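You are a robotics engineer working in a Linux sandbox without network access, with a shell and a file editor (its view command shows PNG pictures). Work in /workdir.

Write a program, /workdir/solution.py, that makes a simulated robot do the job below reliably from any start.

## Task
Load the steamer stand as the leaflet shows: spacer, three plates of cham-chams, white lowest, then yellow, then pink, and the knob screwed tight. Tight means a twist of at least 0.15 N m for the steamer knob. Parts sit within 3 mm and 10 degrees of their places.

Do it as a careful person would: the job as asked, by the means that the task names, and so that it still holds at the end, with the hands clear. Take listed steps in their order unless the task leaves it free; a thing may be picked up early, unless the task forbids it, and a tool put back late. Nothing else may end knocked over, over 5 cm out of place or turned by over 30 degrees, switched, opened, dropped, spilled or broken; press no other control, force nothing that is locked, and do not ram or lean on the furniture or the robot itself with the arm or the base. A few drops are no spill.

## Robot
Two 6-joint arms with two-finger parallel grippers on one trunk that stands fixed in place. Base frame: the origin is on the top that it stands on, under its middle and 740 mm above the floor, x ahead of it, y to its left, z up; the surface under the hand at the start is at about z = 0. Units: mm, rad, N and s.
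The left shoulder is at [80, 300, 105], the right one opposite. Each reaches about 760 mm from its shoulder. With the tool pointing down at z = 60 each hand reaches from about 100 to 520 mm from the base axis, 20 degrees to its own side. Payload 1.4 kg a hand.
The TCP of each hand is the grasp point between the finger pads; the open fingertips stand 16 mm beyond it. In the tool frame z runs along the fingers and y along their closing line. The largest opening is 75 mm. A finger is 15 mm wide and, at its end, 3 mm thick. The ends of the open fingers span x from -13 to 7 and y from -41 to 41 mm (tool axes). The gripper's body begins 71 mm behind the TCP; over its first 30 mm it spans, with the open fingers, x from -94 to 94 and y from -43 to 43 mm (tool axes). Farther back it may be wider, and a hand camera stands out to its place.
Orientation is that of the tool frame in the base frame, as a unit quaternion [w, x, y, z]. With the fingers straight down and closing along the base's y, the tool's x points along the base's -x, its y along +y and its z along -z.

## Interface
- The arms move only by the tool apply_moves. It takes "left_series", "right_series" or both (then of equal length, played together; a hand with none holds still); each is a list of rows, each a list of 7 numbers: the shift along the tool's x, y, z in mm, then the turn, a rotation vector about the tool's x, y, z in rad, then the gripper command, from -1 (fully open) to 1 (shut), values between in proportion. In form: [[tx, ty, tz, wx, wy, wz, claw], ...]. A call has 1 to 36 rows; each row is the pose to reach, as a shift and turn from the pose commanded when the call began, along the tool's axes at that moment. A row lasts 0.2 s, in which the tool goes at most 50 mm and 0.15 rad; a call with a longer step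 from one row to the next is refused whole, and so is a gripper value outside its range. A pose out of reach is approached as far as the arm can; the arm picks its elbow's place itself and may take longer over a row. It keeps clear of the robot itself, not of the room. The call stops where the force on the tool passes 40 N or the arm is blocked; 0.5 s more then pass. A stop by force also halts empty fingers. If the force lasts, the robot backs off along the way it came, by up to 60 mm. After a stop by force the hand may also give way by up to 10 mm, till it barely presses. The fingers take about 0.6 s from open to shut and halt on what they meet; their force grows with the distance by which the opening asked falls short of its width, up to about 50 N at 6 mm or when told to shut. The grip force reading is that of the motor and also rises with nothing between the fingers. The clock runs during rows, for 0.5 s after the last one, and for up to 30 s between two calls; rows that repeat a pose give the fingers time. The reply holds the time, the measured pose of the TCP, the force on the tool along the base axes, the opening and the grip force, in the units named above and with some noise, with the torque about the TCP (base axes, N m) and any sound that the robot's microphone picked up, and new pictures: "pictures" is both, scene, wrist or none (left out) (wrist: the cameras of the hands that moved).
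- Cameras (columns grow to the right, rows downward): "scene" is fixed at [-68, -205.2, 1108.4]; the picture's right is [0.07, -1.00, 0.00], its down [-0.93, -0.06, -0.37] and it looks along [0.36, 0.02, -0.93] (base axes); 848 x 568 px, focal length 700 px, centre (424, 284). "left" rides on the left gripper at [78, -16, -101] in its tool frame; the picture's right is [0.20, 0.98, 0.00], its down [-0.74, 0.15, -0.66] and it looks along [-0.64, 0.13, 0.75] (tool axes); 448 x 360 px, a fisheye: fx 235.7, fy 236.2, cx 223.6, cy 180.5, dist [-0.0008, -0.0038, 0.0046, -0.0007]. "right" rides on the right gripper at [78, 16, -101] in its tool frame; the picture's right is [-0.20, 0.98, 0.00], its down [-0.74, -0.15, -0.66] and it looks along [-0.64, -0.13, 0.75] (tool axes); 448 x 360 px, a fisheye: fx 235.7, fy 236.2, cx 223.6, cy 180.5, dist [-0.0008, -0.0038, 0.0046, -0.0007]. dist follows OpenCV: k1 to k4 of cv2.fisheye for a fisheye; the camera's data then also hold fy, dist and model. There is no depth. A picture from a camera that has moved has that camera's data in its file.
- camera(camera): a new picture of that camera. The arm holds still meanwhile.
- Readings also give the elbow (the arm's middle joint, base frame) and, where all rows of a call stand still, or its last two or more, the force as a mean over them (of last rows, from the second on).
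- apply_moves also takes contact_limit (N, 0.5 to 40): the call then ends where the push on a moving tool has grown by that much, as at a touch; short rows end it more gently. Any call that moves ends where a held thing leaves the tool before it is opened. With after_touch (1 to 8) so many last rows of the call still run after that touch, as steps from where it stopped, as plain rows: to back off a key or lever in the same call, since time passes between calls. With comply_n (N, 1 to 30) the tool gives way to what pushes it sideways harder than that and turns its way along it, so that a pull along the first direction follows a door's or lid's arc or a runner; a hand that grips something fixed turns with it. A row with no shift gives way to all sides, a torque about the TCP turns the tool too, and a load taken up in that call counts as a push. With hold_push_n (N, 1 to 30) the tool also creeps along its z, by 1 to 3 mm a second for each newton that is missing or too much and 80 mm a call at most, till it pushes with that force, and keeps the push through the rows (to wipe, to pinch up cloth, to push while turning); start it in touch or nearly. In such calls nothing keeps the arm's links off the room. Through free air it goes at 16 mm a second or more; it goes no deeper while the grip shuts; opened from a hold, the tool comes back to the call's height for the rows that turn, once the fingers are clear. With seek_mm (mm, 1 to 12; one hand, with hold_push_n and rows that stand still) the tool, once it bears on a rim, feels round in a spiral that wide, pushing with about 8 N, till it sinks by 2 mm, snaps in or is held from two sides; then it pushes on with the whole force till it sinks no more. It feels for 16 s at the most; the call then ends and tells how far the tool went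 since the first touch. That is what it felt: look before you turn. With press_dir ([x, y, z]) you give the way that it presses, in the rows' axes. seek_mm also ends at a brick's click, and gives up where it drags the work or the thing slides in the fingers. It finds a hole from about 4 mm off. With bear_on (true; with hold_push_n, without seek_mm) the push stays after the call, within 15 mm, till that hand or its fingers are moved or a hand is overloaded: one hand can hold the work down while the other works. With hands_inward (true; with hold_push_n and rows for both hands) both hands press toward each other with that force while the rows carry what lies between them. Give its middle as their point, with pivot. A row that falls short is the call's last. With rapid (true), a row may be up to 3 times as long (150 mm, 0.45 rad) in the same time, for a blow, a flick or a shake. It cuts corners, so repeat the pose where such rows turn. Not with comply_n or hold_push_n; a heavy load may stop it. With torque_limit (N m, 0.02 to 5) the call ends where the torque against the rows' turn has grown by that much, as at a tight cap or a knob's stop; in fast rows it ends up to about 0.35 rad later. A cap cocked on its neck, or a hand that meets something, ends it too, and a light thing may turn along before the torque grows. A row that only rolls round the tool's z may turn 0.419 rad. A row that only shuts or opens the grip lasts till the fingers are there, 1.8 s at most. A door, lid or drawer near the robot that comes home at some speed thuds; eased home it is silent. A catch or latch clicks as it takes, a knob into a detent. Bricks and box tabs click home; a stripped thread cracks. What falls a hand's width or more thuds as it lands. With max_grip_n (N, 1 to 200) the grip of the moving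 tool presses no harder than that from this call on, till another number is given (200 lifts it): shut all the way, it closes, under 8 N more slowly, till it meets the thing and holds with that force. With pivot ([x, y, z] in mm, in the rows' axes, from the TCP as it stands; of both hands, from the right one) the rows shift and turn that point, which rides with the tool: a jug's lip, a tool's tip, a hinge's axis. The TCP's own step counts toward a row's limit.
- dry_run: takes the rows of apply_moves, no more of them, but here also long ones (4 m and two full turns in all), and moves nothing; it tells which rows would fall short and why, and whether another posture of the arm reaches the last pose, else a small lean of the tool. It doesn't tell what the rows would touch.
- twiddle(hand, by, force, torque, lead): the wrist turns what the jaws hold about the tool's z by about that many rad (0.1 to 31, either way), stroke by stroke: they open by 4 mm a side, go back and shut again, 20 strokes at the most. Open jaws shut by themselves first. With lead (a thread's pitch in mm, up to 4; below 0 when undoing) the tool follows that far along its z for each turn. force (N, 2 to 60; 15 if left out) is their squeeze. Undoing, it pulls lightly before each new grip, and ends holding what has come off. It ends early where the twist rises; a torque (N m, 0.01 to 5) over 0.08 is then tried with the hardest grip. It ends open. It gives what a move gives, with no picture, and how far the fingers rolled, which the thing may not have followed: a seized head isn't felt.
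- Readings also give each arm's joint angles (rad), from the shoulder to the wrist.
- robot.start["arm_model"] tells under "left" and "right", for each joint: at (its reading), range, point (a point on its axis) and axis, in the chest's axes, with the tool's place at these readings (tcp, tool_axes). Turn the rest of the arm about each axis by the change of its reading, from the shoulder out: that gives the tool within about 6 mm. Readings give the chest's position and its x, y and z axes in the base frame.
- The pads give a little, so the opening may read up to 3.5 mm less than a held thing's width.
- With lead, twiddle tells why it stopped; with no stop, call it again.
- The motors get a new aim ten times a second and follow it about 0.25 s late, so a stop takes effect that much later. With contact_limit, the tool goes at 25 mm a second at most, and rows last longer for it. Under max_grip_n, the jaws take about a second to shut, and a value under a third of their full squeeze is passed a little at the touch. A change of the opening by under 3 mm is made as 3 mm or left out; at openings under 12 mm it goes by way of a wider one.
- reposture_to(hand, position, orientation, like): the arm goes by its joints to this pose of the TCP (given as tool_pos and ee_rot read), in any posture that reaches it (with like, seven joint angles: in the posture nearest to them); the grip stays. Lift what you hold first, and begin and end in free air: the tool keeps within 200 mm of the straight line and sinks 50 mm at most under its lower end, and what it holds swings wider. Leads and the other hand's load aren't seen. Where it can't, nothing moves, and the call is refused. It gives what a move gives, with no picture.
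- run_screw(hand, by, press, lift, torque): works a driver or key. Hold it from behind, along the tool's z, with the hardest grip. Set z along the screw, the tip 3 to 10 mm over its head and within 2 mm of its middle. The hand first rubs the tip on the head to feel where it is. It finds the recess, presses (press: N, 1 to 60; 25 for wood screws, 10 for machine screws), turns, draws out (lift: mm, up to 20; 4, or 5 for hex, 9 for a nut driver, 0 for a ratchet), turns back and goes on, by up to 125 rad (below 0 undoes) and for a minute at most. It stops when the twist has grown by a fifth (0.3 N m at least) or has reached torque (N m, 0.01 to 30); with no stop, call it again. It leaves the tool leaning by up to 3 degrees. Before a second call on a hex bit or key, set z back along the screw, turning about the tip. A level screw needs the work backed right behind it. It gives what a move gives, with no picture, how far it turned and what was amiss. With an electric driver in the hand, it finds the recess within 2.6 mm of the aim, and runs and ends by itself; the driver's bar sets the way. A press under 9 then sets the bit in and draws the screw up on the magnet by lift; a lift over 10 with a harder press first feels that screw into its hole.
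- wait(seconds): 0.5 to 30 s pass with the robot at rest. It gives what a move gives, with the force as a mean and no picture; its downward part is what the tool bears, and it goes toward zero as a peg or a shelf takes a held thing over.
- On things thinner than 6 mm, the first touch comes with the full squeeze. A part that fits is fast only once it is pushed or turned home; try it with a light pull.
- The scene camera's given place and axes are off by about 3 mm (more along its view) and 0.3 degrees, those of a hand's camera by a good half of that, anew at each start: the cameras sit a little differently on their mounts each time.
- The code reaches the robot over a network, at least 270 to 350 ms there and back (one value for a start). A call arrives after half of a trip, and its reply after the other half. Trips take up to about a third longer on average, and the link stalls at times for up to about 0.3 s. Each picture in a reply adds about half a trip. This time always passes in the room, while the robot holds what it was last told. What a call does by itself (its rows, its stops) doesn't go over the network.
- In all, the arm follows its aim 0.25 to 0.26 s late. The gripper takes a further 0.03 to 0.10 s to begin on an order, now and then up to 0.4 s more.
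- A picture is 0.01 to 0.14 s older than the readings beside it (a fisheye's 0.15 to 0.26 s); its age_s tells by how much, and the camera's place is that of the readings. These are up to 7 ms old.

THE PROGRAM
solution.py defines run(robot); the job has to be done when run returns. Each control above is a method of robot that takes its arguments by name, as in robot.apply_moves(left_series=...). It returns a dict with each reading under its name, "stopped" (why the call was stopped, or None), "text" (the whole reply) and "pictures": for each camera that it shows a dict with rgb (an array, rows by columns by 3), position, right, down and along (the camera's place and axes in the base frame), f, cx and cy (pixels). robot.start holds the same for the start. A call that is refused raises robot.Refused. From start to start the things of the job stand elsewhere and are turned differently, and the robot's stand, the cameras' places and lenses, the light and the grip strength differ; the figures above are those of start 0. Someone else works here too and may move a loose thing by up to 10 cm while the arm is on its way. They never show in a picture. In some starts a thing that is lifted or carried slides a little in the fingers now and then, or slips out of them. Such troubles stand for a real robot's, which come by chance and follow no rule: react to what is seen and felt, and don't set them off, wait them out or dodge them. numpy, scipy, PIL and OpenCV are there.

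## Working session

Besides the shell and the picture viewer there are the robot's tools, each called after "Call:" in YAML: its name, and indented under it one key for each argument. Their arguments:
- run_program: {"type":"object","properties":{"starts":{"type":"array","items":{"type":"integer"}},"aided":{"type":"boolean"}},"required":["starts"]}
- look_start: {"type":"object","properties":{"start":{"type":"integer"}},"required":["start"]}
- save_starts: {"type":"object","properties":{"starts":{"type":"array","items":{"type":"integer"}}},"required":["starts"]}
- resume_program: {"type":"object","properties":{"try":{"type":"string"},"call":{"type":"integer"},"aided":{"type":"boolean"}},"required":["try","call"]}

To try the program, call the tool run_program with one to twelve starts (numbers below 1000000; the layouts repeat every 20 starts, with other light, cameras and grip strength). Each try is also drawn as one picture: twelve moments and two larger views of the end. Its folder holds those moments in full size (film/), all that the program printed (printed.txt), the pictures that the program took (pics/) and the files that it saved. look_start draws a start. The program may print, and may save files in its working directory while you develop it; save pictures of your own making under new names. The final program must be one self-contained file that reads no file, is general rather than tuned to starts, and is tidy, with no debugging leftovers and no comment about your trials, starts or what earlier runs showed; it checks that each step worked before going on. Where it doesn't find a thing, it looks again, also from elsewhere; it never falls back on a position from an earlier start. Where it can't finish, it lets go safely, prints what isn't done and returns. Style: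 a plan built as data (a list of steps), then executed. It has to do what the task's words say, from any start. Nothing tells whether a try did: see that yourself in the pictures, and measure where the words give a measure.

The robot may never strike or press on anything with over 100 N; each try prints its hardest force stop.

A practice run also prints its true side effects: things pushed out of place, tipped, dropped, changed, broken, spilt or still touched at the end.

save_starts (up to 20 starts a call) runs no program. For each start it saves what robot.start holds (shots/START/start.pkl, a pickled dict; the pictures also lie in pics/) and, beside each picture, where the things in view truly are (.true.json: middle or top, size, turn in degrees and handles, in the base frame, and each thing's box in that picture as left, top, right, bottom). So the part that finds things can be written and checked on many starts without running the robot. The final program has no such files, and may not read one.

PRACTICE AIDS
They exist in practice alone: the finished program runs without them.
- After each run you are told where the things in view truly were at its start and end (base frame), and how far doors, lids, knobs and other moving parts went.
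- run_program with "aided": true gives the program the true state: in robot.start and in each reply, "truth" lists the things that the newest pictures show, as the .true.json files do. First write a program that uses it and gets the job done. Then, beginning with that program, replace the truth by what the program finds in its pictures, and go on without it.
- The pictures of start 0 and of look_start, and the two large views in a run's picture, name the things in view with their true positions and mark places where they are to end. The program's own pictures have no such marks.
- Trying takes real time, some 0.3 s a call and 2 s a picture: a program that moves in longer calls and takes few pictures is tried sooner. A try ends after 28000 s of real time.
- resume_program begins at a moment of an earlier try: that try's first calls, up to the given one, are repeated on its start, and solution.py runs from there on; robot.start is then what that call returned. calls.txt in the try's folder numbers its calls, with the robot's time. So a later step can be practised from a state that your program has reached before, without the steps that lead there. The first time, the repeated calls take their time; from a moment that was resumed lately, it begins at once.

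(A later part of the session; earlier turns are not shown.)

```bash
cd /workdir/dev; cat src/b_room.py src/c_arm.py
```

```text
# ---------------------------------------------------------------- the things and the room

PLATE_RIM, PLATE_TOP, POCKET_FLOOR, POCKET_OUT, HUB_HEIGHT = 80.0, 10.2, 3.2, 46.0, 40.0
BASE_RIM, SPACER_SEAT, ROD_TOP, STUD_TOP = 60.0, 11.0, 152.0, 168.0
SLEEVE_RADIUS, SPACER_HEIGHT, BORE_HALF = 9.0, 24.0, 4.2
KNOB_RADIUS, KNOB_HEIGHT = 16.0, 32.0
SWEET_HALVES = np.array([23.0, 12.0, 10.0])
BOARD_HALF, BOARD_TOP = 120.0, 12.0

# The ways a cham-cham can lie, as rolls about its length, and the height of its middle in each.
ROLLS, ROLL_HEIGHTS = rad([0, 47, -47, 90]), np.array([10.0, 11.7, 11.7, 12.0])

# Each kind as cylinders (radius, bottom, top) about its own z; a cham-cham is a capsule about its x.
CYLINDERS = {
    "stand": [(BASE_RIM, 0, 9), (5.7, 0, STUD_TOP)],
    "plate": [(PLATE_RIM, 0, PLATE_TOP), (SLEEVE_RADIUS, 0, HUB_HEIGHT)],
    "spacer": [(SLEEVE_RADIUS, 0, SPACER_HEIGHT)],
    "knob": [(KNOB_RADIUS, 0, KNOB_HEIGHT)],
    "stack": [(PLATE_RIM, 33, 140), (KNOB_RADIUS, 0, 190)],
}


def turned(*rings):
    """Points on a round part, from rings of (radius, height)."""
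    return np.vstack([circle(radius, height, 36)[0] for radius, height in rings])


def sweet_cloud():
    """Points on a cham-cham, a blunt ellipsoid."""
    along, around = grid(np.linspace(-QUARTER, QUARTER, 29), np.arange(28) * math.pi / 14).T
    way = np.c_[np.sin(along), np.cos(along) * np.cos(around), np.cos(along) * np.sin(around)]
    return way / norm(np.c_[way[:, 0], norm(way[:, 1:], 2.3, axis=1)], 2.5, axis=1)[:, None] * SWEET_HALVES


CLOUDS = {
    "sweet": sweet_cloud(),
    "spacer": turned((SLEEVE_RADIUS, 0), (SLEEVE_RADIUS, SPACER_HEIGHT)),
    "knob": turned((15.5, 15.5), (15.5, 29), (13, KNOB_HEIGHT)),
    "neck": turned((9.5, 0), (9.5, 15.5)),
}


def outside(across, along):
    """Signed distance from a corner, given the distances from its two sides."""
    return np.hypot(np.maximum(across, 0), np.maximum(along, 0)) + np.minimum(np.maximum(across, along), 0)


class Landmark:
    """A place where something rests for a while; sightings of it also calibrate the arms."""

    def __init__(self, T, height=0.0, doubt=0.2):
        self.place, self.height, self.doubt = np.array([*T[:2, 3], height, yaw_of(T)]), height, doubt

    @property
    def T(self):
        return upright(self.place[:3], self.place[3])


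class Thing:
    """It rests at its `mark`, or sits at its `seat` (a pose in the stand's frame), or is held."""

    def __init__(self, kind, T, colour=None):
        self.kind, self.colour, self.T = kind, colour, T
        self.mark = self.seat = None
        self.bed, self.askew, self.votes = 0.0, False, np.zeros(len(ROLLS))

    def __str__(self):
        return f"{self.colour} cham-cham" if self.colour else self.kind

    @property
    def at(self):
        return self.T[:3, 3]

    @property
    def stacked(self):
        return self.seat is not None

    @property
    def roll(self):
        return 0.0 if self.askew else ROLLS[self.votes.argmax()]

    @property
    def roll_is_sure(self):
        return np.diff(np.sort(self.votes))[-1] >= 12

    def distance(self, points):
        x, y, z = np.moveaxis(carry(inverse(self.T), points), -1, 0)
        if self.kind == "sweet":
            return np.sqrt(np.maximum(np.abs(x) - 11, 0)**2 + y**2 + (1.15 * z)**2) - 12
        if self.kind == "board":
            return outside(outside(np.abs(x) - BOARD_HALF, np.abs(y) - BOARD_HALF), z - BOARD_TOP + 4)
        out = np.hypot(x, y)
        return np.min([outside(out - r, np.maximum(low - z, z - high)) for r, low, high in CYLINDERS[self.kind]], 0)

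    def parts(self):
        """The convex clouds of points that make it up."""
        if self.kind == "sweet":
            return [carry(self.T, CLOUDS["sweet"][::5])]
        return [carry(self.T, turned((r, low), (r, high))) for r, low, high in CYLINDERS.get(self.kind, ())]

    def spheres(self):
        if self.kind == "sweet":
            return np.array([(x, 0, 0, 11) for x in (-12, 0, 12)], float)
        r, low, high = CYLINDERS[self.kind][-1]
        core = [(0, 0, z, r + 1) for z in np.arange(low + r, high, r)]
        r, low, high = CYLINDERS[self.kind][0]
        disc = [(*(out * flat(a))[:2], high / 2, 7) for out in np.arange(r - 6, 20, -18)
                for a in np.linspace(0, 2 * math.pi, int(out / 2.5), endpoint=False)]
        return np.array(core + disc, float)


class Room:
    """What the arms must keep clear of: the things, the walls, low clutter and upright cards."""

    CELL, CLUTTER, FAR = 4.0, 50.0, 505.0
    SPOTS = grid(np.arange(-100, 800, CELL), np.arange(-900, 1000, CELL), [0]).reshape(225, 475, 3)

    def __init__(self):
        self.things, self.arms = [], []
        self.left_wall, self.back_wall = 420.0, 740.0
        by_a_foot = np.min([gap(self.SPOTS, foot) for foot in FOOT.values()], 0) < 130
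        self.heights = np.where(by_a_foot, 0, STUD_TOP + 4)
        self.to_cards = self.FAR - self.SPOTS[..., 0]

    def all(self, kind, colour=None):
        return [t for t in self.things if t.kind == kind and colour in (None, t.colour)]

    def one(self, kind):
        return next(iter(self.all(kind)), None)

    def loose(self, kind=None, colour=None):
        return [t for t in self.things if t.kind not in ("stand", "board") and t.mark
                and kind in (None, t.kind) and colour in (None, t.colour)]

    def stacked(self, kind, colour=None):
        return [t for t in self.all(kind, colour) if t.stacked]

    @property
    def top(self):
        return max(self.stacked("plate"), key=lambda plate: plate.seat[2, 3], default=None)

    @property
    def next_seat(self):
        """The height at which the next part will sit on the rod."""
        return SPACER_SEAT + SPACER_HEIGHT * len(self.stacked("spacer")) + HUB_HEIGHT * len(self.stacked("plate"))

    def off_board(self, points):
        """How far outside the board's edge the points lie."""
        if not (board := self.one("board")):
            return np.full(np.shape(points)[:-1], 999.0)
        return outside(*np.moveaxis(np.abs(carry(inverse(board.T), points))[..., :2] - BOARD_HALF, -1, 0))

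    def lay(self, thing):
        """Work out what a resting thing lies on, and so how high it is."""
        off = self.off_board(carry(thing.T, [(0, 0, 0), (-12, 0, 0), (12, 0, 0)]))
        thing.bed = BOARD_TOP * (off[0] < -4)
        thing.askew = thing.kind == "sweet" and off[0] >= -4 and off.min() < 17
        height = thing.bed + (ROLL_HEIGHTS[thing.votes.argmax()] if thing.kind == "sweet" else 0)
        thing.mark.height, thing.mark.doubt = (13.0, 3.0) if thing.askew else (height, 0.5 if thing.kind == "sweet" else 0.2)

    def put(self, thing, T):
        thing.T, thing.seat, thing.mark = T, None, Landmark(T, T[2, 3])
        self.lay(thing)

    def cells(self, points):
        index = np.round((points - self.SPOTS[0, 0]) / self.CELL).astype(int)
        return tuple(np.clip(index[..., k], 0, self.SPOTS.shape[k] - 1) for k in (0, 1))

    def clearance(self, points, radii, skip=(), floor=0.0):
        """The least gap between each set of spheres and the room. The cards lean back."""
        x, y, z = np.moveaxis(points, -1, 0)
        ground = self.heights[self.cells(points)]
        cards = np.maximum(self.to_cards[self.cells(points - z[..., None] * (0.2, 0, 0))], z - 280)
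        free = np.min([z - floor, self.left_wall - y, self.back_wall - x, np.hypot(x, y) - 55,
                       np.where(ground > 0, z - ground, 99), cards], 0)
        low, high = points.reshape(-1, 3).min(0), points.reshape(-1, 3).max(0)
        for thing in self.things:
            reach = 80 + {"board": 170, "stand": 170, "stack": 190, "plate": 80}.get(thing.kind, 32)
            if thing not in skip and (thing.at > low - reach).all() and (thing.at < high + reach).all():
                free = np.minimum(free, thing.distance(points))
        return (free - radii).min(-1)


# ---------------------------------------------------------------- an arm

# How an arm differs from its readings: joint zeros, shift and tilt of its foot, shift and turn of its
# camera, and the flex per N m of the four joints that bear weight. What is usual, and how far it strays.
ZERO, FOOT_SHIFT, FOOT_TILT, EYE_SHIFT, EYE_TURN, FLEX = (
    slice(a, b) for a, b in ((0, 6), (6, 9), (9, 11), (11, 14), (14, 17), (17, 21)))
USUAL = np.r_[np.zeros(6), 0, 0, -2, rad([0, -0.9]), np.zeros(6), rad([0.065, 0.1, 0.3, 0.5])]
STRAY = np.r_[rad([0.7, 0.7, 0.9, 3, 2, 4]), 15, 10, 6, rad([0.3, 0.4]), 1.5, 1.5, 1.5, rad([0.15] * 3),
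              rad([0.02, 0.06, 0.12, 0.2])]
SWING_PLAY, WRIST_PLAY, DEAD_BAND = rad(0.125), rad(0.07), rad(0.45)
MASS = {"plate": 0.1, "stand": 0.3}
WIDEST, TRAVEL_FLOOR, TRAVEL_GAP = 75.0, 36.0, 10.0
JOINT_REACH = np.array([400, 350, 300, 200, 170, 110.0])
STIFFNESS = np.array([80, 80, 80, 10, 10, 10.0])


def camera_of(picture):
    u, _, vt = np.linalg.svd(np.array([picture["right"], picture["down"], picture["along"]], float).T)
    return pose(picture["position"], u @ vt)


def eased(count):
    """Shares of a way that start and end gently."""
    t = np.arange(1, count + 1) / count
    return t - 0.12 * np.sin(2 * math.pi * t)


class Arm:
    """Moves one arm. Poses and joint angles are the true ones, as far as the calibration knows them."""

    def __init__(self, robot, side, room):
        self.robot, self.side, self.room = robot, side, room
        self.errors, self.trim = USUAL.copy(), np.zeros(6)
        self.held, self.hold = None, None
        self.width, self.squeeze = WIDEST, 200
        self.rng = np.random.default_rng(0)
        self.note(robot.start)
        self.aim, self.swing = self.read, self.motors[0]
        self.first_motors, self.parked = self.motors, False
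        self.rest = pose(FOOT[side] + (230, 0, 130), hand_axes(0, rad(30)))
        self.told_eye = inverse(self.read) @ camera_of(robot.start["pictures"][side])

    # -- from readings to the truth and back

    def note(self, reply):
        w, x, y, z = reply[f"{self.side}_ee_rot"]
        self.reply, self.opening = reply, reply[f"{self.side}_opening"]
        self.read = pose(reply[f"{self.side}_tool_pos"], Rotation.from_quat([x, y, z, w]).as_matrix())
        self.motors = joints_for(pose(FOOT[self.side]), self.read)

    @property
    def foot(self):
        return pose(FOOT[self.side] + self.errors[FOOT_SHIFT], rot([*self.errors[FOOT_TILT], 0]))

    @property
    def eye(self):
        return nudged(self.told_eye, np.r_[self.errors[EYE_SHIFT], self.errors[EYE_TURN]])

    @property
    def load(self):
        return MASS.get(self.held.kind, 0.02) if self.held else 0.0

    @property
    def state(self):
        return self.motors, np.clip(self.swing - self.motors[0], -SWING_PLAY, SWING_PLAY), self.load

    def give(self, q, load):
        """By how much the links lie beyond the motors' readings, and the torques that cause it."""
        torques = gravity_torques(q, load)
        give = np.zeros_like(q) + self.errors[ZERO]
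        give[..., 1:5] += self.errors[FLEX] * torques[..., 1:5]
        give[..., 3:5] += WRIST_PLAY * np.tanh(torques[..., 3:5] / 0.05)
        return give, torques

    def joints(self, motors, slack, load):
        give, torques = self.give(motors + self.errors[ZERO], load)
        return motors + give + np.multiply.outer(slack, np.eye(6)[0]), torques

    @property
    def q(self):
        return self.joints(*self.state)[0]

    @property
    def T(self):
        return chain(self.foot, self.q)[0]

    def reach(self, T):
        return joints_for(self.foot, T)

    def leeway(self, q):
        """How far the joints are from their limits; negative where they can't get there."""
        zero = self.errors[ZERO]
        least = np.minimum(q - LOWEST - np.maximum(zero, 0), HIGHEST + np.minimum(zero + 0.02, zero) - q)
        return np.nan_to_num(np.minimum(least, HIGHEST + 0.03 - q).min(-1), nan=-1.0)

    # -- keeping clear

    def spheres(self, q, opening, cargo=None):
        T, places, _ = chain(self.foot, q)
        hand = hand_spheres(self.side, opening)
        if cargo:
            shape = cargo[0].spheres()
            hand = np.vstack([hand, np.c_[carry(cargo[1], shape[:, :3]), shape[:, 3]]])
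        links, radii = link_spheres(places)
        return np.concatenate([carry(T, hand[:, :3]), links], -2), np.r_[hand[:, 3], radii]

    def clearance(self, q, opening=None, skip=(), floor=0.0, cargo=None):
        """The least gap to the room, the arm's own foot and the other arm at rest; -99 where out of reach."""
        q = np.atleast_2d(q)
        free, valid = np.full(len(q), -99.0), self.leeway(q) > 0
        if not valid.any():
            return free
        points, radii = self.spheres(q[valid], self.opening if opening is None else opening, cargo)
        least = self.room.clearance(points, radii, (*skip, self.held), floor)
        for arm in self.room.arms:
            count = len(radii) - 8 * (arm is self)
            post = outside(gap(points[:, :count], FOOT[arm.side]) - 45, points[:, :count, 2] - 150)
            least = np.minimum(least, (post - radii[:count]).min(-1))
            if arm is not self:
                theirs, sizes = arm.spheres(arm.reach(arm.rest), WIDEST)
                mine, theirs, sizes = radii > 6, theirs[sizes > 12], sizes[sizes > 12] + 15
                apart = norm(points[:, mine, None] - theirs, axis=-1) - radii[mine, None] - sizes
                least = np.minimum(least, apart.min((1, 2)))
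        free[valid] = least
        return free

    def travel_clearance(self, q):
        return self.clearance(q, floor=TRAVEL_FLOOR, cargo=self.held and (self.held, self.hold))

    def route(self, goal):
        """Joint angles to pass through on a clear way to the goal (a lazy road map)."""
        start = self.q
        start = np.where(self.leeway(start) > 0, start, self.inside(start))
        ends = self.travel_clearance(np.array([start, goal]))
        for count in (0, 120, 400):
            share = np.clip(self.rng.uniform(-0.8, 1.8, (count, 1)) + self.rng.normal(0, 0.25, (count, 6)), 0, 1)
            lift = self.rng.random((count, 1)) * (self.rng.random((count, 6)) * [1, -0.9, -0.9, 1, 0, 0]
                                                  - [0.5, 0, -0.2, 0.5, 0, 0])
            nodes = self.inside(start + share * (goal - start) + lift * (1 + count / 400))
            nodes = np.vstack([start, goal, nodes[self.travel_clearance(nodes) > TRAVEL_GAP + 3]])
            lengths = norm((nodes[:, None] - nodes) * JOINT_REACH, axis=-1) + 30
            passed = set()
            for _ in range(300):
                before = dijkstra(lengths, indices=1, return_predecessors=True)[1]
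                if before[0] < 0:
                    break
                way = [0]
                while way[-1] != 1:
                    way.append(before[way[-1]])
                for a, b in zip(way, way[1:]):
                    if (a, b) not in passed:
                        t = np.linspace(0, 1, 2 + int(lengths[a, b] / 12))
                        q = nodes[a] + t[:, None] * (nodes[b] - nodes[a])
                        from_ends = norm((q[:, None] - nodes[:2]) * JOINT_REACH, axis=-1)
                        needed = np.minimum((ends - 1.5 + 0.1 * from_ends).min(1), TRAVEL_GAP)
                        if (self.travel_clearance(q) < needed).any():
                            lengths[a, b] = lengths[b, a] = 0
                            break
                        passed.add((a, b))
                else:
                    return nodes[way]
        raise Setback(f"no clear way for the {self.side} arm")

    def inside(self, q):
        zero = self.errors[ZERO]
        return np.clip(q, LOWEST + np.maximum(zero, 0) + 0.005, HIGHEST + np.minimum(zero, 0.03) - 0.005)

    # -- moving

    def send(self, path, push=0.0, **options):
        """Play true joint angles, a row each, pushing down with `push` N. Tells whether they were played out."""
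        path = np.array(path)
        tools, places, axes = chain(self.foot, path)
        lead = levers(tools[:, :3, 3], places, axes) * np.reshape(push, (-1, 1)) / STIFFNESS
        motors = path - self.give(path, self.load)[0] + self.trim + lead
        return self.send_aims(chain(pose(FOOT[self.side]), motors)[0], **options)

    def send_aims(self, aims, **options):
        steps, last, self.parked = [], self.aim, False
        for aim in aims:
            step = difference(aim, last)
            count = 1 + int(max(norm(step[:3]) / 48, norm(step[3:]) / 0.145))
            steps += [nudged(last, step * (k + 1) / count) for k in range(count)]
            last = aim
        for first in range(0, len(steps), 36):
            part = np.array(steps[first:first + 36])
            claw = np.full(len(part), 1 - 2 * self.width / WIDEST)
            rows = np.c_[difference(inverse(self.aim) @ part, np.eye(4)), claw].tolist()
            reply = self.robot.apply_moves(**{f"{self.side}_series": rows}, max_grip_n=self.squeeze, **options)
            self.note(reply)
            self.aim = part[-1]
            if reply["stopped"] or "out of reach" in reply["text"]:
                self.take_stock()
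                return False
            for swing in joints_for(pose(FOOT[self.side]), part)[:, 0]:
                self.swing = np.clip(self.swing, swing - SWING_PLAY - DEAD_BAND, swing + SWING_PLAY + DEAD_BAND)
            self.swing = self.motors[0] + self.state[1]
        return True

    def take_stock(self):
        """After a move that was cut short, make the commanded pose the one where the hand is."""
        self.cut_short, self.aim, self.trim = self.reply, self.read, np.zeros(6)
        try:
            self.note(self.robot.reposture_to(hand=self.side, position=self.reply[f"{self.side}_tool_pos"],
                                              orientation=self.reply[f"{self.side}_ee_rot"]))
        except self.robot.Refused:
            pass
        self.swing = self.motors[0] + self.state[1]

    def travel(self, T, pace=1.0):
        goal = self.reach(T)
        if self.leeway(goal) < 0:
            raise Setback(f"a pose is out of the {self.side} arm's reach")
        way, path = self.route(goal), []
        for a, b in zip(way, way[1:]):
            tools = chain(self.foot, a + np.linspace(0, 1, 9)[:, None] * (b - a))[0]
            steps = norm(difference(tools[1:], tools[:-1]).reshape(-1, 2, 3), axis=2) / (27, 0.082)
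            path += list(a + eased(2 + int(8 * steps.max() / pace))[:, None] * (b - a))
        self.trim = np.zeros(6)
        if not self.send(path):
            raise Setback(f"the {self.side} arm was held up on its way")

    def park(self):
        if not self.parked:
            self.travel(self.rest)
            self.parked = True

    def line(self, start, end, step):
        change = difference(end, start)
        count = 1 + int(max(norm(change[:3]), norm(change[3:]) * 150) / step)
        return self.reach(nudged(start, change * eased(count)[:, None]))

    def slide(self, T, step=8.0, start=None, **options):
        """Go straight to T, by about `step` mm a row."""
        path = self.line(self.T if start is None else start, T, step)
        if np.isnan(path).any():
            raise Setback(f"a straight move is out of the {self.side} arm's reach")
        return self.send(path, **options)

    def settle(self, T, within=0.5, tries=6):
        """Trim the command until the hand is truly at T. Returns the shift that is left."""
        goal = self.reach(T)
        for attempt in range(tries + 1):
            miss = difference(T, self.T)
            if attempt == tries or np.isnan(goal).any() or norm(miss * [1, 1, 0.8, 30, 30, 20]) < within * 1.15:
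                break
            self.trim = np.clip(self.trim + 0.9 * (goal - self.q), -0.03, 0.03)
            self.send([goal])
        return miss[:3]

    def grip(self, width, squeeze=None, rows=2):
        """Set the opening (mm); with 0 the fingers shut on what is there with `squeeze` N."""
        self.width, self.squeeze = width, squeeze or self.squeeze
        self.send_aims([self.aim] * rows)
        return self.opening

    def look(self):
        self.send_aims([self.aim], pictures="wrist")
        picture = self.reply["pictures"][self.side]
        axes = camera_of(picture)[:3, :3] @ self.told_eye[:3, :3].T
        self.motors = joints_for(pose(FOOT[self.side]), pose(self.read[:3, 3], axes))
        if self.held:
            self.held.T = self.T @ self.hold
        return View(picture, self)


# ---------------------------------------------------------------- calibration

Sighting = namedtuple("Sighting", "arm state mark seen weight height period")


class Calibration:
    """Fits both arms' errors and the landmarks' places to all sightings so far."""

    def __init__(self, arms):
        self.arms, self.sightings = arms, []

    def add(self, view, mark, T, spread, height, period):
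        """`view` showed something at T, with that covariance, which sits `height` above the landmark."""
        spread = spread + np.diag(np.r_[0.3, 0.3, 0.3, rad([0.15, 0.15, 0.15])]**2)
        weight = np.linalg.cholesky(np.linalg.inv(spread)).T
        self.sightings.append(Sighting(view.arm, view.state, mark, inverse(view.T) @ T, weight, height, period))

    @staticmethod
    def slopes(arm, states, seen=None):
        """Where poses in the arm's camera (else its tool) lie, and how that changes with each error."""
        q, torques = arm.joints(*map(np.array, zip(*states)))
        tool, places, axes = chain(arm.foot, q)
        T = tool if seen is None else tool @ arm.eye @ seen

        def turning(about, points):
            moved = np.cross(about, T[:, None, :3, 3] - points)
            return np.swapaxes(np.concatenate(np.broadcast_arrays(moved, about), -1), 1, 2)

        J = np.zeros((len(q), 6, len(USUAL)))
        J[..., ZERO] = turning(axes, places)
        J[..., FLEX] = J[..., 1:5] * torques[:, None, 1:5]
        J[:, :3, FOOT_SHIFT] = np.eye(3)
        J[..., FOOT_TILT] = turning(np.eye(3)[:2], places[:, :1])
        if seen is not None:
            J[:, :3, EYE_SHIFT] = tool[:, :3, :3]
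            J[..., EYE_TURN] = turning(np.swapaxes(tool[:, :3, :3], 1, 2), (tool @ arm.eye)[:, None, :3, 3])
        return T, J

    def priors(self, arm):
        """Errors are near the usual, and small in the tool's place where the arm began."""
        T, J = self.slopes(arm, [(arm.first_motors, 0.0, 0.0)])
        off = T[0, :3, 3] - chain(pose(FOOT[arm.side]), arm.first_motors)[0][:3, 3]
        return np.r_[(arm.errors - USUAL) / STRAY, off / 2.5], np.vstack([np.diag(1 / STRAY), J[0, :3] / 2.5])

    def misses(self, arm, sightings, tolerance):
        """The weighted misses of an arm's sightings, and their slopes by its errors and the landmark's place."""
        _, states, marks, seen, weight, heights, periods = zip(*sightings)
        T, J = self.slopes(arm, states, np.array(seen))
        places = np.array([mark.place for mark in marks])
        yaws = yaw_of(T) - wrap(yaw_of(T) - places[:, 3], np.array(periods))
        miss = np.array(weight) @ difference(T, upright(places[:, :3] + np.outer(heights, UP), yaws))[..., None]
        trust = 1 / np.sqrt(1 + (norm(miss, axis=1, keepdims=True) / tolerance)**2)
        J = np.concatenate([J, np.tile(-np.eye(6)[:, [0, 1, 2, 5]], (len(J), 1, 1))], -1)
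        return trust * miss, trust * np.array(weight) @ J

    def solve(self, tolerances=(30, 4, 4)):
        n, marks = len(USUAL), list(dict.fromkeys(sighting.mark for sighting in self.sightings))
        column = {arm: np.arange(n) + n * k for k, arm in enumerate(self.arms)}
        column |= {mark: np.arange(4) + n * len(self.arms) + 4 * k for k, mark in enumerate(marks)}
        size = n * len(self.arms) + 4 * len(marks)
        for tolerance in tolerances:
            normal, pull = 1e-6 * np.eye(size), np.zeros(size)
            for mark in marks:
                k = column[mark][2]
                normal[k, k], pull[k] = mark.doubt**-2, (mark.height - mark.place[2]) / mark.doubt**2
            for arm in self.arms:
                miss, J = self.priors(arm)
                normal[np.ix_(column[arm], column[arm])] += J.T @ J
                pull[column[arm]] -= J.T @ miss
                if sightings := [sighting for sighting in self.sightings if sighting.arm is arm]:
                    miss, J = self.misses(arm, sightings, tolerance)
                    columns = np.array([np.r_[column[arm], column[sighting.mark]] for sighting in sightings])
                    np.add.at(normal, (columns[:, :, None], columns[:, None]), np.swapaxes(J, 1, 2) @ J)
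                    np.add.at(pull, columns, -(J * miss).sum(1))
            step = np.linalg.solve(normal, pull)
            for arm in self.arms:
                arm.errors += step[column[arm]]
            for mark in marks:
                mark.place += step[column[mark]]
```

```bash
cd /workdir/dev; cat src/d_view.py src/e_parts.py
```

```text
# ---------------------------------------------------------------- pictures

FINGER = np.array([(8, -1, 17), (-8, -1, 17), (8, 4, 17), (9, 7, -5), (9, 30, -50), (9, 0, -55),
                   (-90, 1, -48), (-90, 30, -48)], float)


def blur(image, sigma):
    return cv2.GaussianBlur(image, (0, 0), sigma)


class View:
    """A picture from a hand's camera, and where it was taken from."""

    def __init__(self, picture, arm):
        self.lens, self.arm, self.state = picture, arm, arm.state
        self.rgb = picture["rgb"].astype("float32")
        self.soft = blur(self.rgb, 0.6)
        self.logs = np.log(self.soft + 10)
        smooth = np.log(blur(self.rgb, 1.0) + 6)
        self.green = smooth[..., 1] - np.maximum(smooth[..., 0], (smooth[..., 0] + smooth[..., 2]) / 2)
        self.tints = np.dstack([self.logs[..., 1], 2 * self.green])
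        bright = np.log(self.rgb.mean(2) + 8)
        self.specks = blur(bright, 1.8) - blur(bright, 0.8)
        self.rough = np.hypot(*np.gradient(blur(bright, 0.8)))
        self.seen = {}
        self.update()
        self.free = self.past_the_robot(arm.opening)
        greens = self.green[(self.free > 0) & (self.green > 0.22)]
        self.table = np.clip((self.green - 0.42 * (np.median(greens) if greens.size else 0.4)) / 0.1 + 0.5, 0, 1)

    def update(self):
        """Take up the newest calibration."""
        self.tool = chain(self.arm.foot, self.arm.joints(*self.state)[0])[0]
        self.T = self.tool @ self.arm.eye
        self.at = self.T[:3, 3]

    def place(self, thing):
        """Where this picture showed the thing; None if it didn't."""
        return self.T @ self.seen[thing] if thing in self.seen else None

    def past_the_robot(self, opening):
        """A mask of the pixels in which no part of the robot stands."""
        rows, columns = np.indices(self.green.shape)
        free = (np.hypot(columns - self.lens["cx"], rows - self.lens["cy"]) < 245).astype("uint8")
        parts = [(FINGER + (0, opening / 2, 0)) * (1, sign, 1) for sign in (1, -1)]
        parts.append(grid((-90, 9), (-opening / 2 - 32, opening / 2 + 32), (-46, -140)))
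        share = np.linspace(0, 1, 8)[:, None, None, None]
        for part in parts:
            self.hide(free, carry(self.tool, (part[:, None] * share + part * (1 - share)).reshape(-1, 3)))
        for foot in (*FOOT.values(), np.zeros(3)):
            self.hide(free, turned((42, 0), (42, 70), (42, 140)) + foot * (1, 1, 0))
        return cv2.erode(free, np.ones((5, 5), "uint8"), borderValue=0)

    def hide(self, mask, points):
        ahead = unit(points - self.at) @ self.T[:3, 2] > 0.1
        if ahead.sum() > 2:
            cv2.fillConvexPoly(mask, cv2.convexHull(np.round(self.project(points[ahead])).astype("int32")), 0)

    def without(self, things, before=None):
        """The same view with the things masked out, or only those parts that may hide the point `before`."""
        view = copy.copy(self)
        view.free = self.free.copy()
        for part in (part for thing in things for part in thing.parts()):
            middle = part.mean(0)
            if before is None or part[:, 2].min() > before[2] or (
                    part[:, 2].max() > before[2] and norm(middle - self.at) < norm(before - self.at)):
                self.hide(view.free, part + 1.5 * unit(part - middle))
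        return view

    def unmasked(self):
        view = copy.copy(self)
        view.free = np.ones_like(self.free)
        return view

    def bend(self, angle):
        k, square = self.lens["dist"], angle**2
        return 1 + square * (k[0] + square * (k[1] + square * (k[2] + square * k[3])))

    def project(self, points):
        X, lens = (points - self.at) @ self.T[:3, :3], self.lens
        out = np.hypot(X[..., 0], X[..., 1]) + 1e-9
        angle = np.minimum(np.arctan2(out, X[..., 2]), 1.5)
        return (lens["cx"], lens["cy"]) + X[..., :2] * (angle * self.bend(angle) / out)[..., None] * (lens["f"], lens["fy"])

    def rays(self, uv):
        lens = self.lens
        offset = (uv - (lens["cx"], lens["cy"])) / (lens["f"], lens["fy"])
        angle = norm(offset, axis=-1, keepdims=True)
        angle = angle / self.bend(angle)
        return np.concatenate([unit(offset) * np.sin(angle), np.cos(angle)], -1) @ self.T[:3, :3].T

    def on_level(self, uv, height):
        rays = self.rays(uv)
        return self.at + rays * (height - self.at[2]) / np.minimum(rays[..., 2:], -1e-3)

    def pick(self, image, uv, order=1):
        if image.ndim == 3:
            return np.stack([self.pick(image[..., k], uv, order) for k in range(image.shape[2])], -1)
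        return ndimage.map_coordinates(image, [uv[..., 1], uv[..., 0]], order=order, mode="nearest")

    def shows(self, uv):
        return self.pick(self.free, uv, 0) > 0

    def overhead(self, points, steepest=25):
        """The pixels of points on the table, and which of them show from at least that many degrees above."""
        uv = self.project(points)
        return uv, self.shows(uv) & (unit(self.at - points)[..., 2] > math.sin(rad(steepest)))

    def across(self, points, along, outward):
        """The pixels of points on a contour, and its normals in the picture."""
        uv = self.project(points)
        normal = unit((self.project(points + 0.1 * along) - uv)[:, ::-1] * (1, -1))
        return uv, normal * np.sign(((self.project(points + 0.1 * outward) - uv) * normal).sum(1))[:, None]

    def edges(self, image, uv, normal, width, sign):
        """The steepest rise (sign 1), fall (-1) or change (0) within `width` px along each normal."""
        steps = np.arange(-width - 0.5, width + 0.6, 0.5)
        profile = self.pick(image, uv[:, None] + normal[:, None] * steps[:, None])
        slope = profile[:, 2:] - profile[:, :-2]
        slope = sign * slope if sign else norm(np.atleast_3d(slope), axis=2)
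        best, row = slope[:, 1:-1].argmax(1) + 1, np.arange(len(uv))
        a, b, c = (slope[row, best + k] for k in (-1, 0, 1))
        found = uv + normal * (steps[best + 1] + 0.25 * np.clip((a - c) / np.minimum(a - 2 * b + c, -1e-9), -2, 2))[:, None]
        return found, b * ((b >= a) & (b >= c) & self.shows(found))

    def spots(self, uv, width):
        """The darkest speck within `width` px of each pixel."""
        steps = np.arange(-width, width + 0.01, 0.125)
        around = grid(steps, steps)
        depth = self.pick(self.specks, uv[:, None] + around, 3)
        best = around[depth.argmax(1)]
        return uv + best, depth.max(1) * (np.abs(best).max(1) < width - 0.1) * self.shows(uv)


class Fit:
    """A pose fitted to features, each a point of the thing that should lie on a line in the picture."""

    def __init__(self, T, features, view, widths, guess, stray, swell=0.3, noise=0.5):
        """features(view, T, width) gives named groups of (points, normals, pixels, 1 on an outline else 0).
        The fit starts at T. `stray` is how far the guess may be off, `swell` how far outlines may (px)."""
        firmness, swell = np.diag(np.r_[stray, swell]**-2.0), 0.0
        for width in widths:
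            groups = features(view, T, width)
            X, normal, uv = (np.concatenate([group[k] for group in groups.values()]) for k in range(3))
            names = np.concatenate([[name] * len(group[0]) for name, group in groups.items()])
            outer = np.concatenate([[group[3]] * len(group[0]) for group in groups.values()])
            for _ in range(4):
                near = nudged(T, np.eye(7, 6, -1) * 1e-4)
                misses = ((view.project(carry(near, X)) - uv) * normal).sum(-1)
                miss, J = misses[0] + swell * outer, np.c_[(misses[1:] - misses[0]).T * 1e4, outer]
                weight = 1 / (1 + (miss / max(0.5, width / 4))**2) / noise**2
                spread = np.linalg.inv(J.T @ (weight[:, None] * J) + firmness)
                step = -spread @ (J.T @ (weight * miss) + firmness @ np.r_[off_guess(T, guess), swell])
                T, swell = nudged(T, step[:6]), swell + step[6]
        self.T, self.at, self.spread, self.plain = T, T[:3, 3], spread[:6, :6], False
        self.score = np.exp(-2 * miss**2).sum() - swell**2 * firmness[6, 6]
        self.met = {name: int((np.abs(miss[np.flatnonzero(names.astype(str) == name)]) < 0.8).sum()) for name in groups}

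    def turn_within(self, angle):
        self.spread[5, 5] = angle**2
        return self


def off_guess(T, guess):
    """The shift and lean of T from the guess; its turn about its own axis is left to the features."""
    return np.r_[T[:3, 3] - guess[:3, 3], np.cross(guess[:3, 2], T[:3, 2])]


def fourfold(points):
    return np.vstack([points @ spin(2, k * QUARTER).T for k in range(4)])


def level_edge(view, T, shape, image, width, sign, least, outline=0):
    """Features on an edge that runs level in the thing's own frame."""
    X, outward = shape
    uv, normal = view.across(carry(T, X), np.cross(UP, outward) @ T[:3, :3].T, outward @ T[:3, :3].T)
    found, strength = view.edges(image, uv, normal, width, sign)
    keep = strength > least
    return X[keep], normal[keep], found[keep], outline


def silhouette(view, T, cloud, count, image, width, sign, least):
    """Features on the outline of a convex cloud."""
    X, uv, normal = outline(view, T, cloud, count)
    found, strength = view.edges(image, uv, normal, width, sign)
    keep = strength > least
    return X[keep], normal[keep], found[keep], 1


def loose(shift, height, lean, yaw=10.0):
    return np.array([shift, shift, height, lean, lean, yaw])


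def outline(view, T, cloud, count):
    """Points on the silhouette of a convex cloud: in its own frame, as pixels, and the normals there."""
    uv = view.project(carry(T, cloud))
    ring = cv2.convexHull(uv.astype("float32"), returnPoints=False)[:, 0]
    ring = np.r_[ring, ring[0]]
    sides = np.diff(uv[ring], axis=0)
    run = np.r_[0, np.cumsum(norm(sides, axis=1))]
    at = (np.arange(count) + 0.5) * run[-1] / count
    X = np.column_stack([np.interp(at, run, values) for values in cloud[ring].T])
    return X, view.project(carry(T, X)), unit(sides[np.searchsorted(run, at) - 1, ::-1] * (1, -1))


# ---------------------------------------------------------------- each kind of thing in a picture

DOTS = fourfold(grid(45.85 + 7.98 * np.arange(-2, 3), (-4.5, 4.5), [POCKET_FLOOR]))
WALLS = fourfold(grid((44, 50, 56, 62), (-16.5, -13.5, -10.5, 10.5, 13.5, 16.5), [7]))
BASE_FACE = (58.1, 8.0)
QUARTER_TURNS = rad(np.arange(-45, 45, 0.5))


def square(half, height, count, share):
    """Points along the middle `share` of a square's sides, and the way out from each."""
    return (fourfold(grid([half], np.linspace(-half, half, count) * share, [height])),
            fourfold(np.tile([1.0, 0, 0], (count, 1))))


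def seek_disc(view, T, radius, height, doubt):
    """T shifted by up to `doubt` so that a disc lies on something that stands out from the green table."""
    steps = np.arange(-doubt, doubt + 1, 3)
    shifts = grid(steps, steps, np.arange(-2, 3) * doubt / 5)
    X, outward = circle(radius, height, 60)
    X, outward = carry(T, X), outward @ T[:3, :3].T
    normal = view.across(X, np.cross(T[:3, 2], outward), outward)[1]
    uv = view.project(X + shifts[:, None])
    seen = view.shows(uv)
    step = np.clip(view.pick(view.green, uv + 2.5 * normal) - view.pick(view.green, uv - 2.5 * normal), -0.15, 0.15)
    return shifted(T, shifts[((step * seen).sum(1) / (seen.sum(1) + 10)).argmax()])


def disc_edge(view, T, radius, height, width):
    image, least = (view.logs[..., 2], 0.03) if width > 3 else (view.soft[..., 2], 2)
    return level_edge(view, T, circle(radius, height, 120), image, width, -1, least, 1)


def bore_edge(view, T, height, width):
    return level_edge(view, T, square(BORE_HALF, height, 5, 0.6), view.soft[..., 1], width, 1, 6)


def plate_rim(view, T, width):
    return {"rim": disc_edge(view, T, PLATE_RIM, PLATE_TOP, max(width, 2.5))}


def plate_features(view, T, width):
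    found, depth = view.spots(view.project(carry(T, DOTS)), min(width, 2))
    keep = depth > 0.008
    dots = np.repeat(DOTS[keep], 2, 0), np.tile(np.eye(2), (keep.sum(), 1)), np.repeat(found[keep], 2, 0), 0
    return plate_rim(view, T, width) | {"dots": dots}


def plate_turned(view, T):
    """T turned so that the pockets' walls fall on edges and the steam holes on specks, and how well the walls show."""
    turns = T @ upright((0, 0, 0), QUARTER_TURNS)
    uv = view.project(carry(turns, WALLS))
    walls = (view.pick(view.rough, uv) * view.shows(uv)).sum(1) / (view.shows(uv).sum(1) + 1) + 0.01
    contrast = walls / np.roll(walls, len(walls) // 2)
    uv = view.project(carry(turns, DOTS))[:, None] + grid(*[range(-3, 4)] * 2)[:, None]
    holes = (np.clip(view.pick(view.specks, uv), -0.05, 0.04) * view.shows(uv)).mean(2).max(1)
    best = (holes + 0.03 * walls / walls.max()).argmax()
    return turns[best], contrast[best]


def fit_plate(view, guess, stray):
    """The fit tells the plate's turn only where its pockets show, and exactly only where its steam holes do."""
    T = seek_disc(view, guess, PLATE_RIM, PLATE_TOP, stray[0]) if stray[0] > 5 else guess
    rim = Fit(T, plate_rim, view, (9, 5, 2.5), guess, np.r_[stray[:5], 0.01])
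    if rim.met["rim"] < 30:
        return None
    rim.T, contrast = plate_turned(view, rim.T)
    fit = Fit(rim.T, plate_features, view, (2, 1.5, 1.25), guess, np.r_[stray[:5], 1])
    uv = view.project(carry(fit.T, DOTS))
    depth = (view.pick(view.specks, uv) * view.shows(uv)).sum() / (view.shows(uv).sum() + 1)
    if fit.met["rim"] < 30 or fit.met["dots"] < 16 or depth < 0.035:
        fit = rim.turn_within(0.08 if contrast > 1.8 else 10)
    fit.plain = (contrast > 2.3 and fit.met["rim"] >= 85) or (depth > 0.05 and fit.met["rim"] >= 50)
    return fit


def rod_line(view, T, width):
    """Features for the rod's axis above the spacer: where three of its edges show best, however it is turned."""
    side = np.cross(T[:3, 2], unit((view.at - T[:3, 3]) * (1, 1, 0)))
    share, offsets = np.linspace(0, 1, 36), np.arange(-width - 7, width + 7.01, 0.125)
    X = np.interp(share, (0, 1), (SPACER_SEAT + SPACER_HEIGHT + 9, ROD_TOP - 3))[:, None] * UP
    uv = view.project(carry(T, X)[:, None] + offsets[:, None] * side)
    seen = view.shows(uv).all(1)
    strip = ndimage.uniform_filter1d(view.pick(view.logs, uv), 3, axis=0)
    slope = norm(np.gradient(ndimage.gaussian_filter1d(strip, 2, axis=1), axis=1), axis=2) * 8
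    slope = np.sqrt(slope + 0.01) * seen[:, None]
    ends = grid(*[np.arange(-width, width + 0.01, 0.25)] * 2)
    shifts = ends[:, :1] * (1 - share) + ends[:, 1:] * share
    index = np.round((shifts + width) * 8).astype(int)[..., None] + np.arange(113)
    profile = slope[np.arange(len(X))[:, None], index].mean(1)
    corners = np.round(56 + 44 * np.sin(QUARTER_TURNS[::4, None] + (-QUARTER, 0, QUARTER))).astype(int)
    apart = np.minimum(np.abs(corners[:, 1:2] - corners[:, ::2]).min(1) / 16, 1)
    left, middle, right = np.moveaxis(profile[:, corners], -1, 0)
    best = (left + right + 0.7 * apart * (middle - np.median(profile[:, 32:81], axis=1)[:, None])).max(1).argmax()
    keep = np.flatnonzero(seen & (seen.mean() > 0.5) & (np.abs(ends[best]).max() < width))[::3]
    uv, normal = view.across(carry(T, X[keep]) + shifts[best, keep, None] * side, T[:3, 2], side)
    return X[keep], normal, uv, 0


def stand_base(view, T, width):
    return {"rim": disc_edge(view, T, *BASE_FACE, width)}


def stand_features(view, T, width):
    return stand_base(view, T, 2.5) | {"rod": rod_line(view, T, width)}


def fit_stand(view, guess, stray):
    """The stand without plates."""
    stray = np.r_[stray[:5], 0.01]
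    rim = Fit(seek_disc(view, guess, *BASE_FACE, stray[0]), stand_base, view, (7, 4, 2.5), guess, stray, swell=0.5)
    if rim.met["rim"] < 45:
        return None
    fit = Fit(rim.T, stand_features, view, (np.clip(round(100 * stray[3]), 2, 5), 2), guess, stray, swell=0.5)
    rod = view.project(carry(fit.T, np.outer(np.linspace(50, ROD_TOP, 20), UP)))
    fit.plain = fit.met["rim"] >= 75 and fit.met["rod"] >= 6 and view.pick(view.table, rod)[view.shows(rod)].mean() < 0.6
    return fit.turn_within(10) if fit.met["rim"] >= 45 else None


def sideways(view, T, doubt, step):
    """Shifts of up to `doubt` across the line of sight."""
    steps = step * np.arange(-(doubt // step), doubt // step + 1)
    return grid(steps, steps) @ np.linalg.svd((T[:3, 3] - view.at)[None])[2][1:]


def spacer_features(view, T, width):
    top = level_edge(view, T, circle(SLEEVE_RADIUS, SPACER_HEIGHT, 28), view.soft, width, 0, 4, 1)
    return {"top": top, "bore": bore_edge(view, T, SPACER_HEIGHT, width),
            "side": silhouette(view, T, CLOUDS["spacer"], 24, view.logs, width, 0, 0.04)}


def fit_spacer(view, guess, stray):
    """First the black square of its bore is sought, at every turn."""
    shifts = sideways(view, guess, min(1.5 * stray[:3].max(), 12), 0.7)
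    tries = shifted(guess @ upright((0, 0, 0), QUARTER_TURNS[::20, None]), shifts).reshape(-1, 4, 4)
    inner, outer = (view.pick(view.logs[..., 1], view.project(carry(tries, square(half, SPACER_HEIGHT, 4, share)[0])))
                    for half, share in ((2.8, 0.9), (5.8, 0.75)))
    T = tries[(np.quantile(outer, 0.3, axis=1) - inner.mean(1)).argmax()]
    fit = Fit(T, spacer_features, view, (2, 1.5, 1.5), guess, np.r_[stray[:5], 0.3])
    fit.plain = fit.met["bore"] >= 17 and fit.met["top"] >= 22
    return fit if fit.met["bore"] >= 10 and fit.met["bore"] + fit.met["top"] >= 22 else None


def knob_features(view, T, width):
    features = {}
    for part, other, count in (("knob", "neck", 40), ("neck", "knob", 24)):
        X, normal, found, _ = silhouette(view, T, CLOUDS[part], count, view.tints, width, 0, 0.03)
        _, uv, outward = outline(view, T, CLOUDS[other], 30)
        keep = ((view.project(carry(T, X))[:, None] - uv) * outward).sum(2).max(1) > 1
        features[part] = X[keep], normal[keep], found[keep], 1
    return features


def fit_knob(view, guess, stray):
    T = seek_outline(view, guess, "knob", 1.5 * stray[:3].max(), [0], view.table)
    fit = Fit(T, knob_features, view, (3, 2, 1.5), guess, np.r_[stray[:5], 0.01], swell=0.5)
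    inner, around = (colours_at(view, fit.T, "knob", share) for share in (0.7, 2.2))
    fit.plain = fit.met["knob"] >= 18 and sum(fit.met.values()) >= 25 and np.median(inner[:, 1]) < np.median(around[:, 1]) + 0.25
    return fit.turn_within(10) if fit.met["knob"] + fit.met["neck"] >= 16 else None


def seek_outline(view, T, kind, doubt, turns, image):
    """T shifted by up to `doubt` and turned so that `image` rises outward all round the thing."""
    shifts, tries = sideways(view, T, doubt, norm(view.at - T[:3, 3]) / 130), []
    for turn in turns:
        turned_T = pose(T[:3, 3], spin(2, turn) @ T[:3, :3])
        X, _, normal = outline(view, turned_T, CLOUDS[kind], 28)
        uv = view.project(carry(turned_T, X) + shifts[:, None])
        step = view.pick(image, uv + 2 * normal) - view.pick(image, uv - 2 * normal)
        score = (np.tanh(step / 0.4) * view.shows(uv)).sum(1)
        tries.append((score.max(), shifted(turned_T, shifts[score.argmax()])))
    return max(tries, key=lambda scored: scored[0])[1]


def sweet_features(view, T, width):
    return {"outline": silhouette(view, T, CLOUDS["sweet"], 48, view.soft[..., 0], width, -1, 3)}


def fit_sweet(view, guess, stray):
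    turns = rad(np.arange(-90, 90, 15) if stray[5] > 0.5 else (-12, 0, 12) if stray[5] > 0.25 else [0])
    T = seek_outline(view, guess, "sweet", 1.5 * stray[:3].max(), turns, -view.logs[..., 0])
    fit = Fit(T, sweet_features, view, (3, 2, 1.5), guess, stray)
    shown = view.shows(outline(view, fit.T, CLOUDS["sweet"], 48)[1]).sum()
    fit.plain = fit.met["outline"] >= 35
    return fit if fit.met["outline"] >= max(14, 0.55 * shown) else None


def colours_at(view, T, kind, share):
    """The log colours along a thing's outline, shrunk or grown by that share."""
    uv = outline(view, T, CLOUDS[kind], 24)[1]
    return view.pick(view.logs, uv.mean(0) + share * (uv - uv.mean(0)))


def sweet_colour(view, T):
    red, green, blue = np.median(colours_at(view, T, "sweet", 0.55), axis=0)
    return "yellow" if green - blue > 0.2 else "pink" if red + blue - 2 * green > 0.2 else "white"


FITS = {"plate": fit_plate, "stand": fit_stand, "spacer": fit_spacer, "knob": fit_knob, "sweet": fit_sweet}
```

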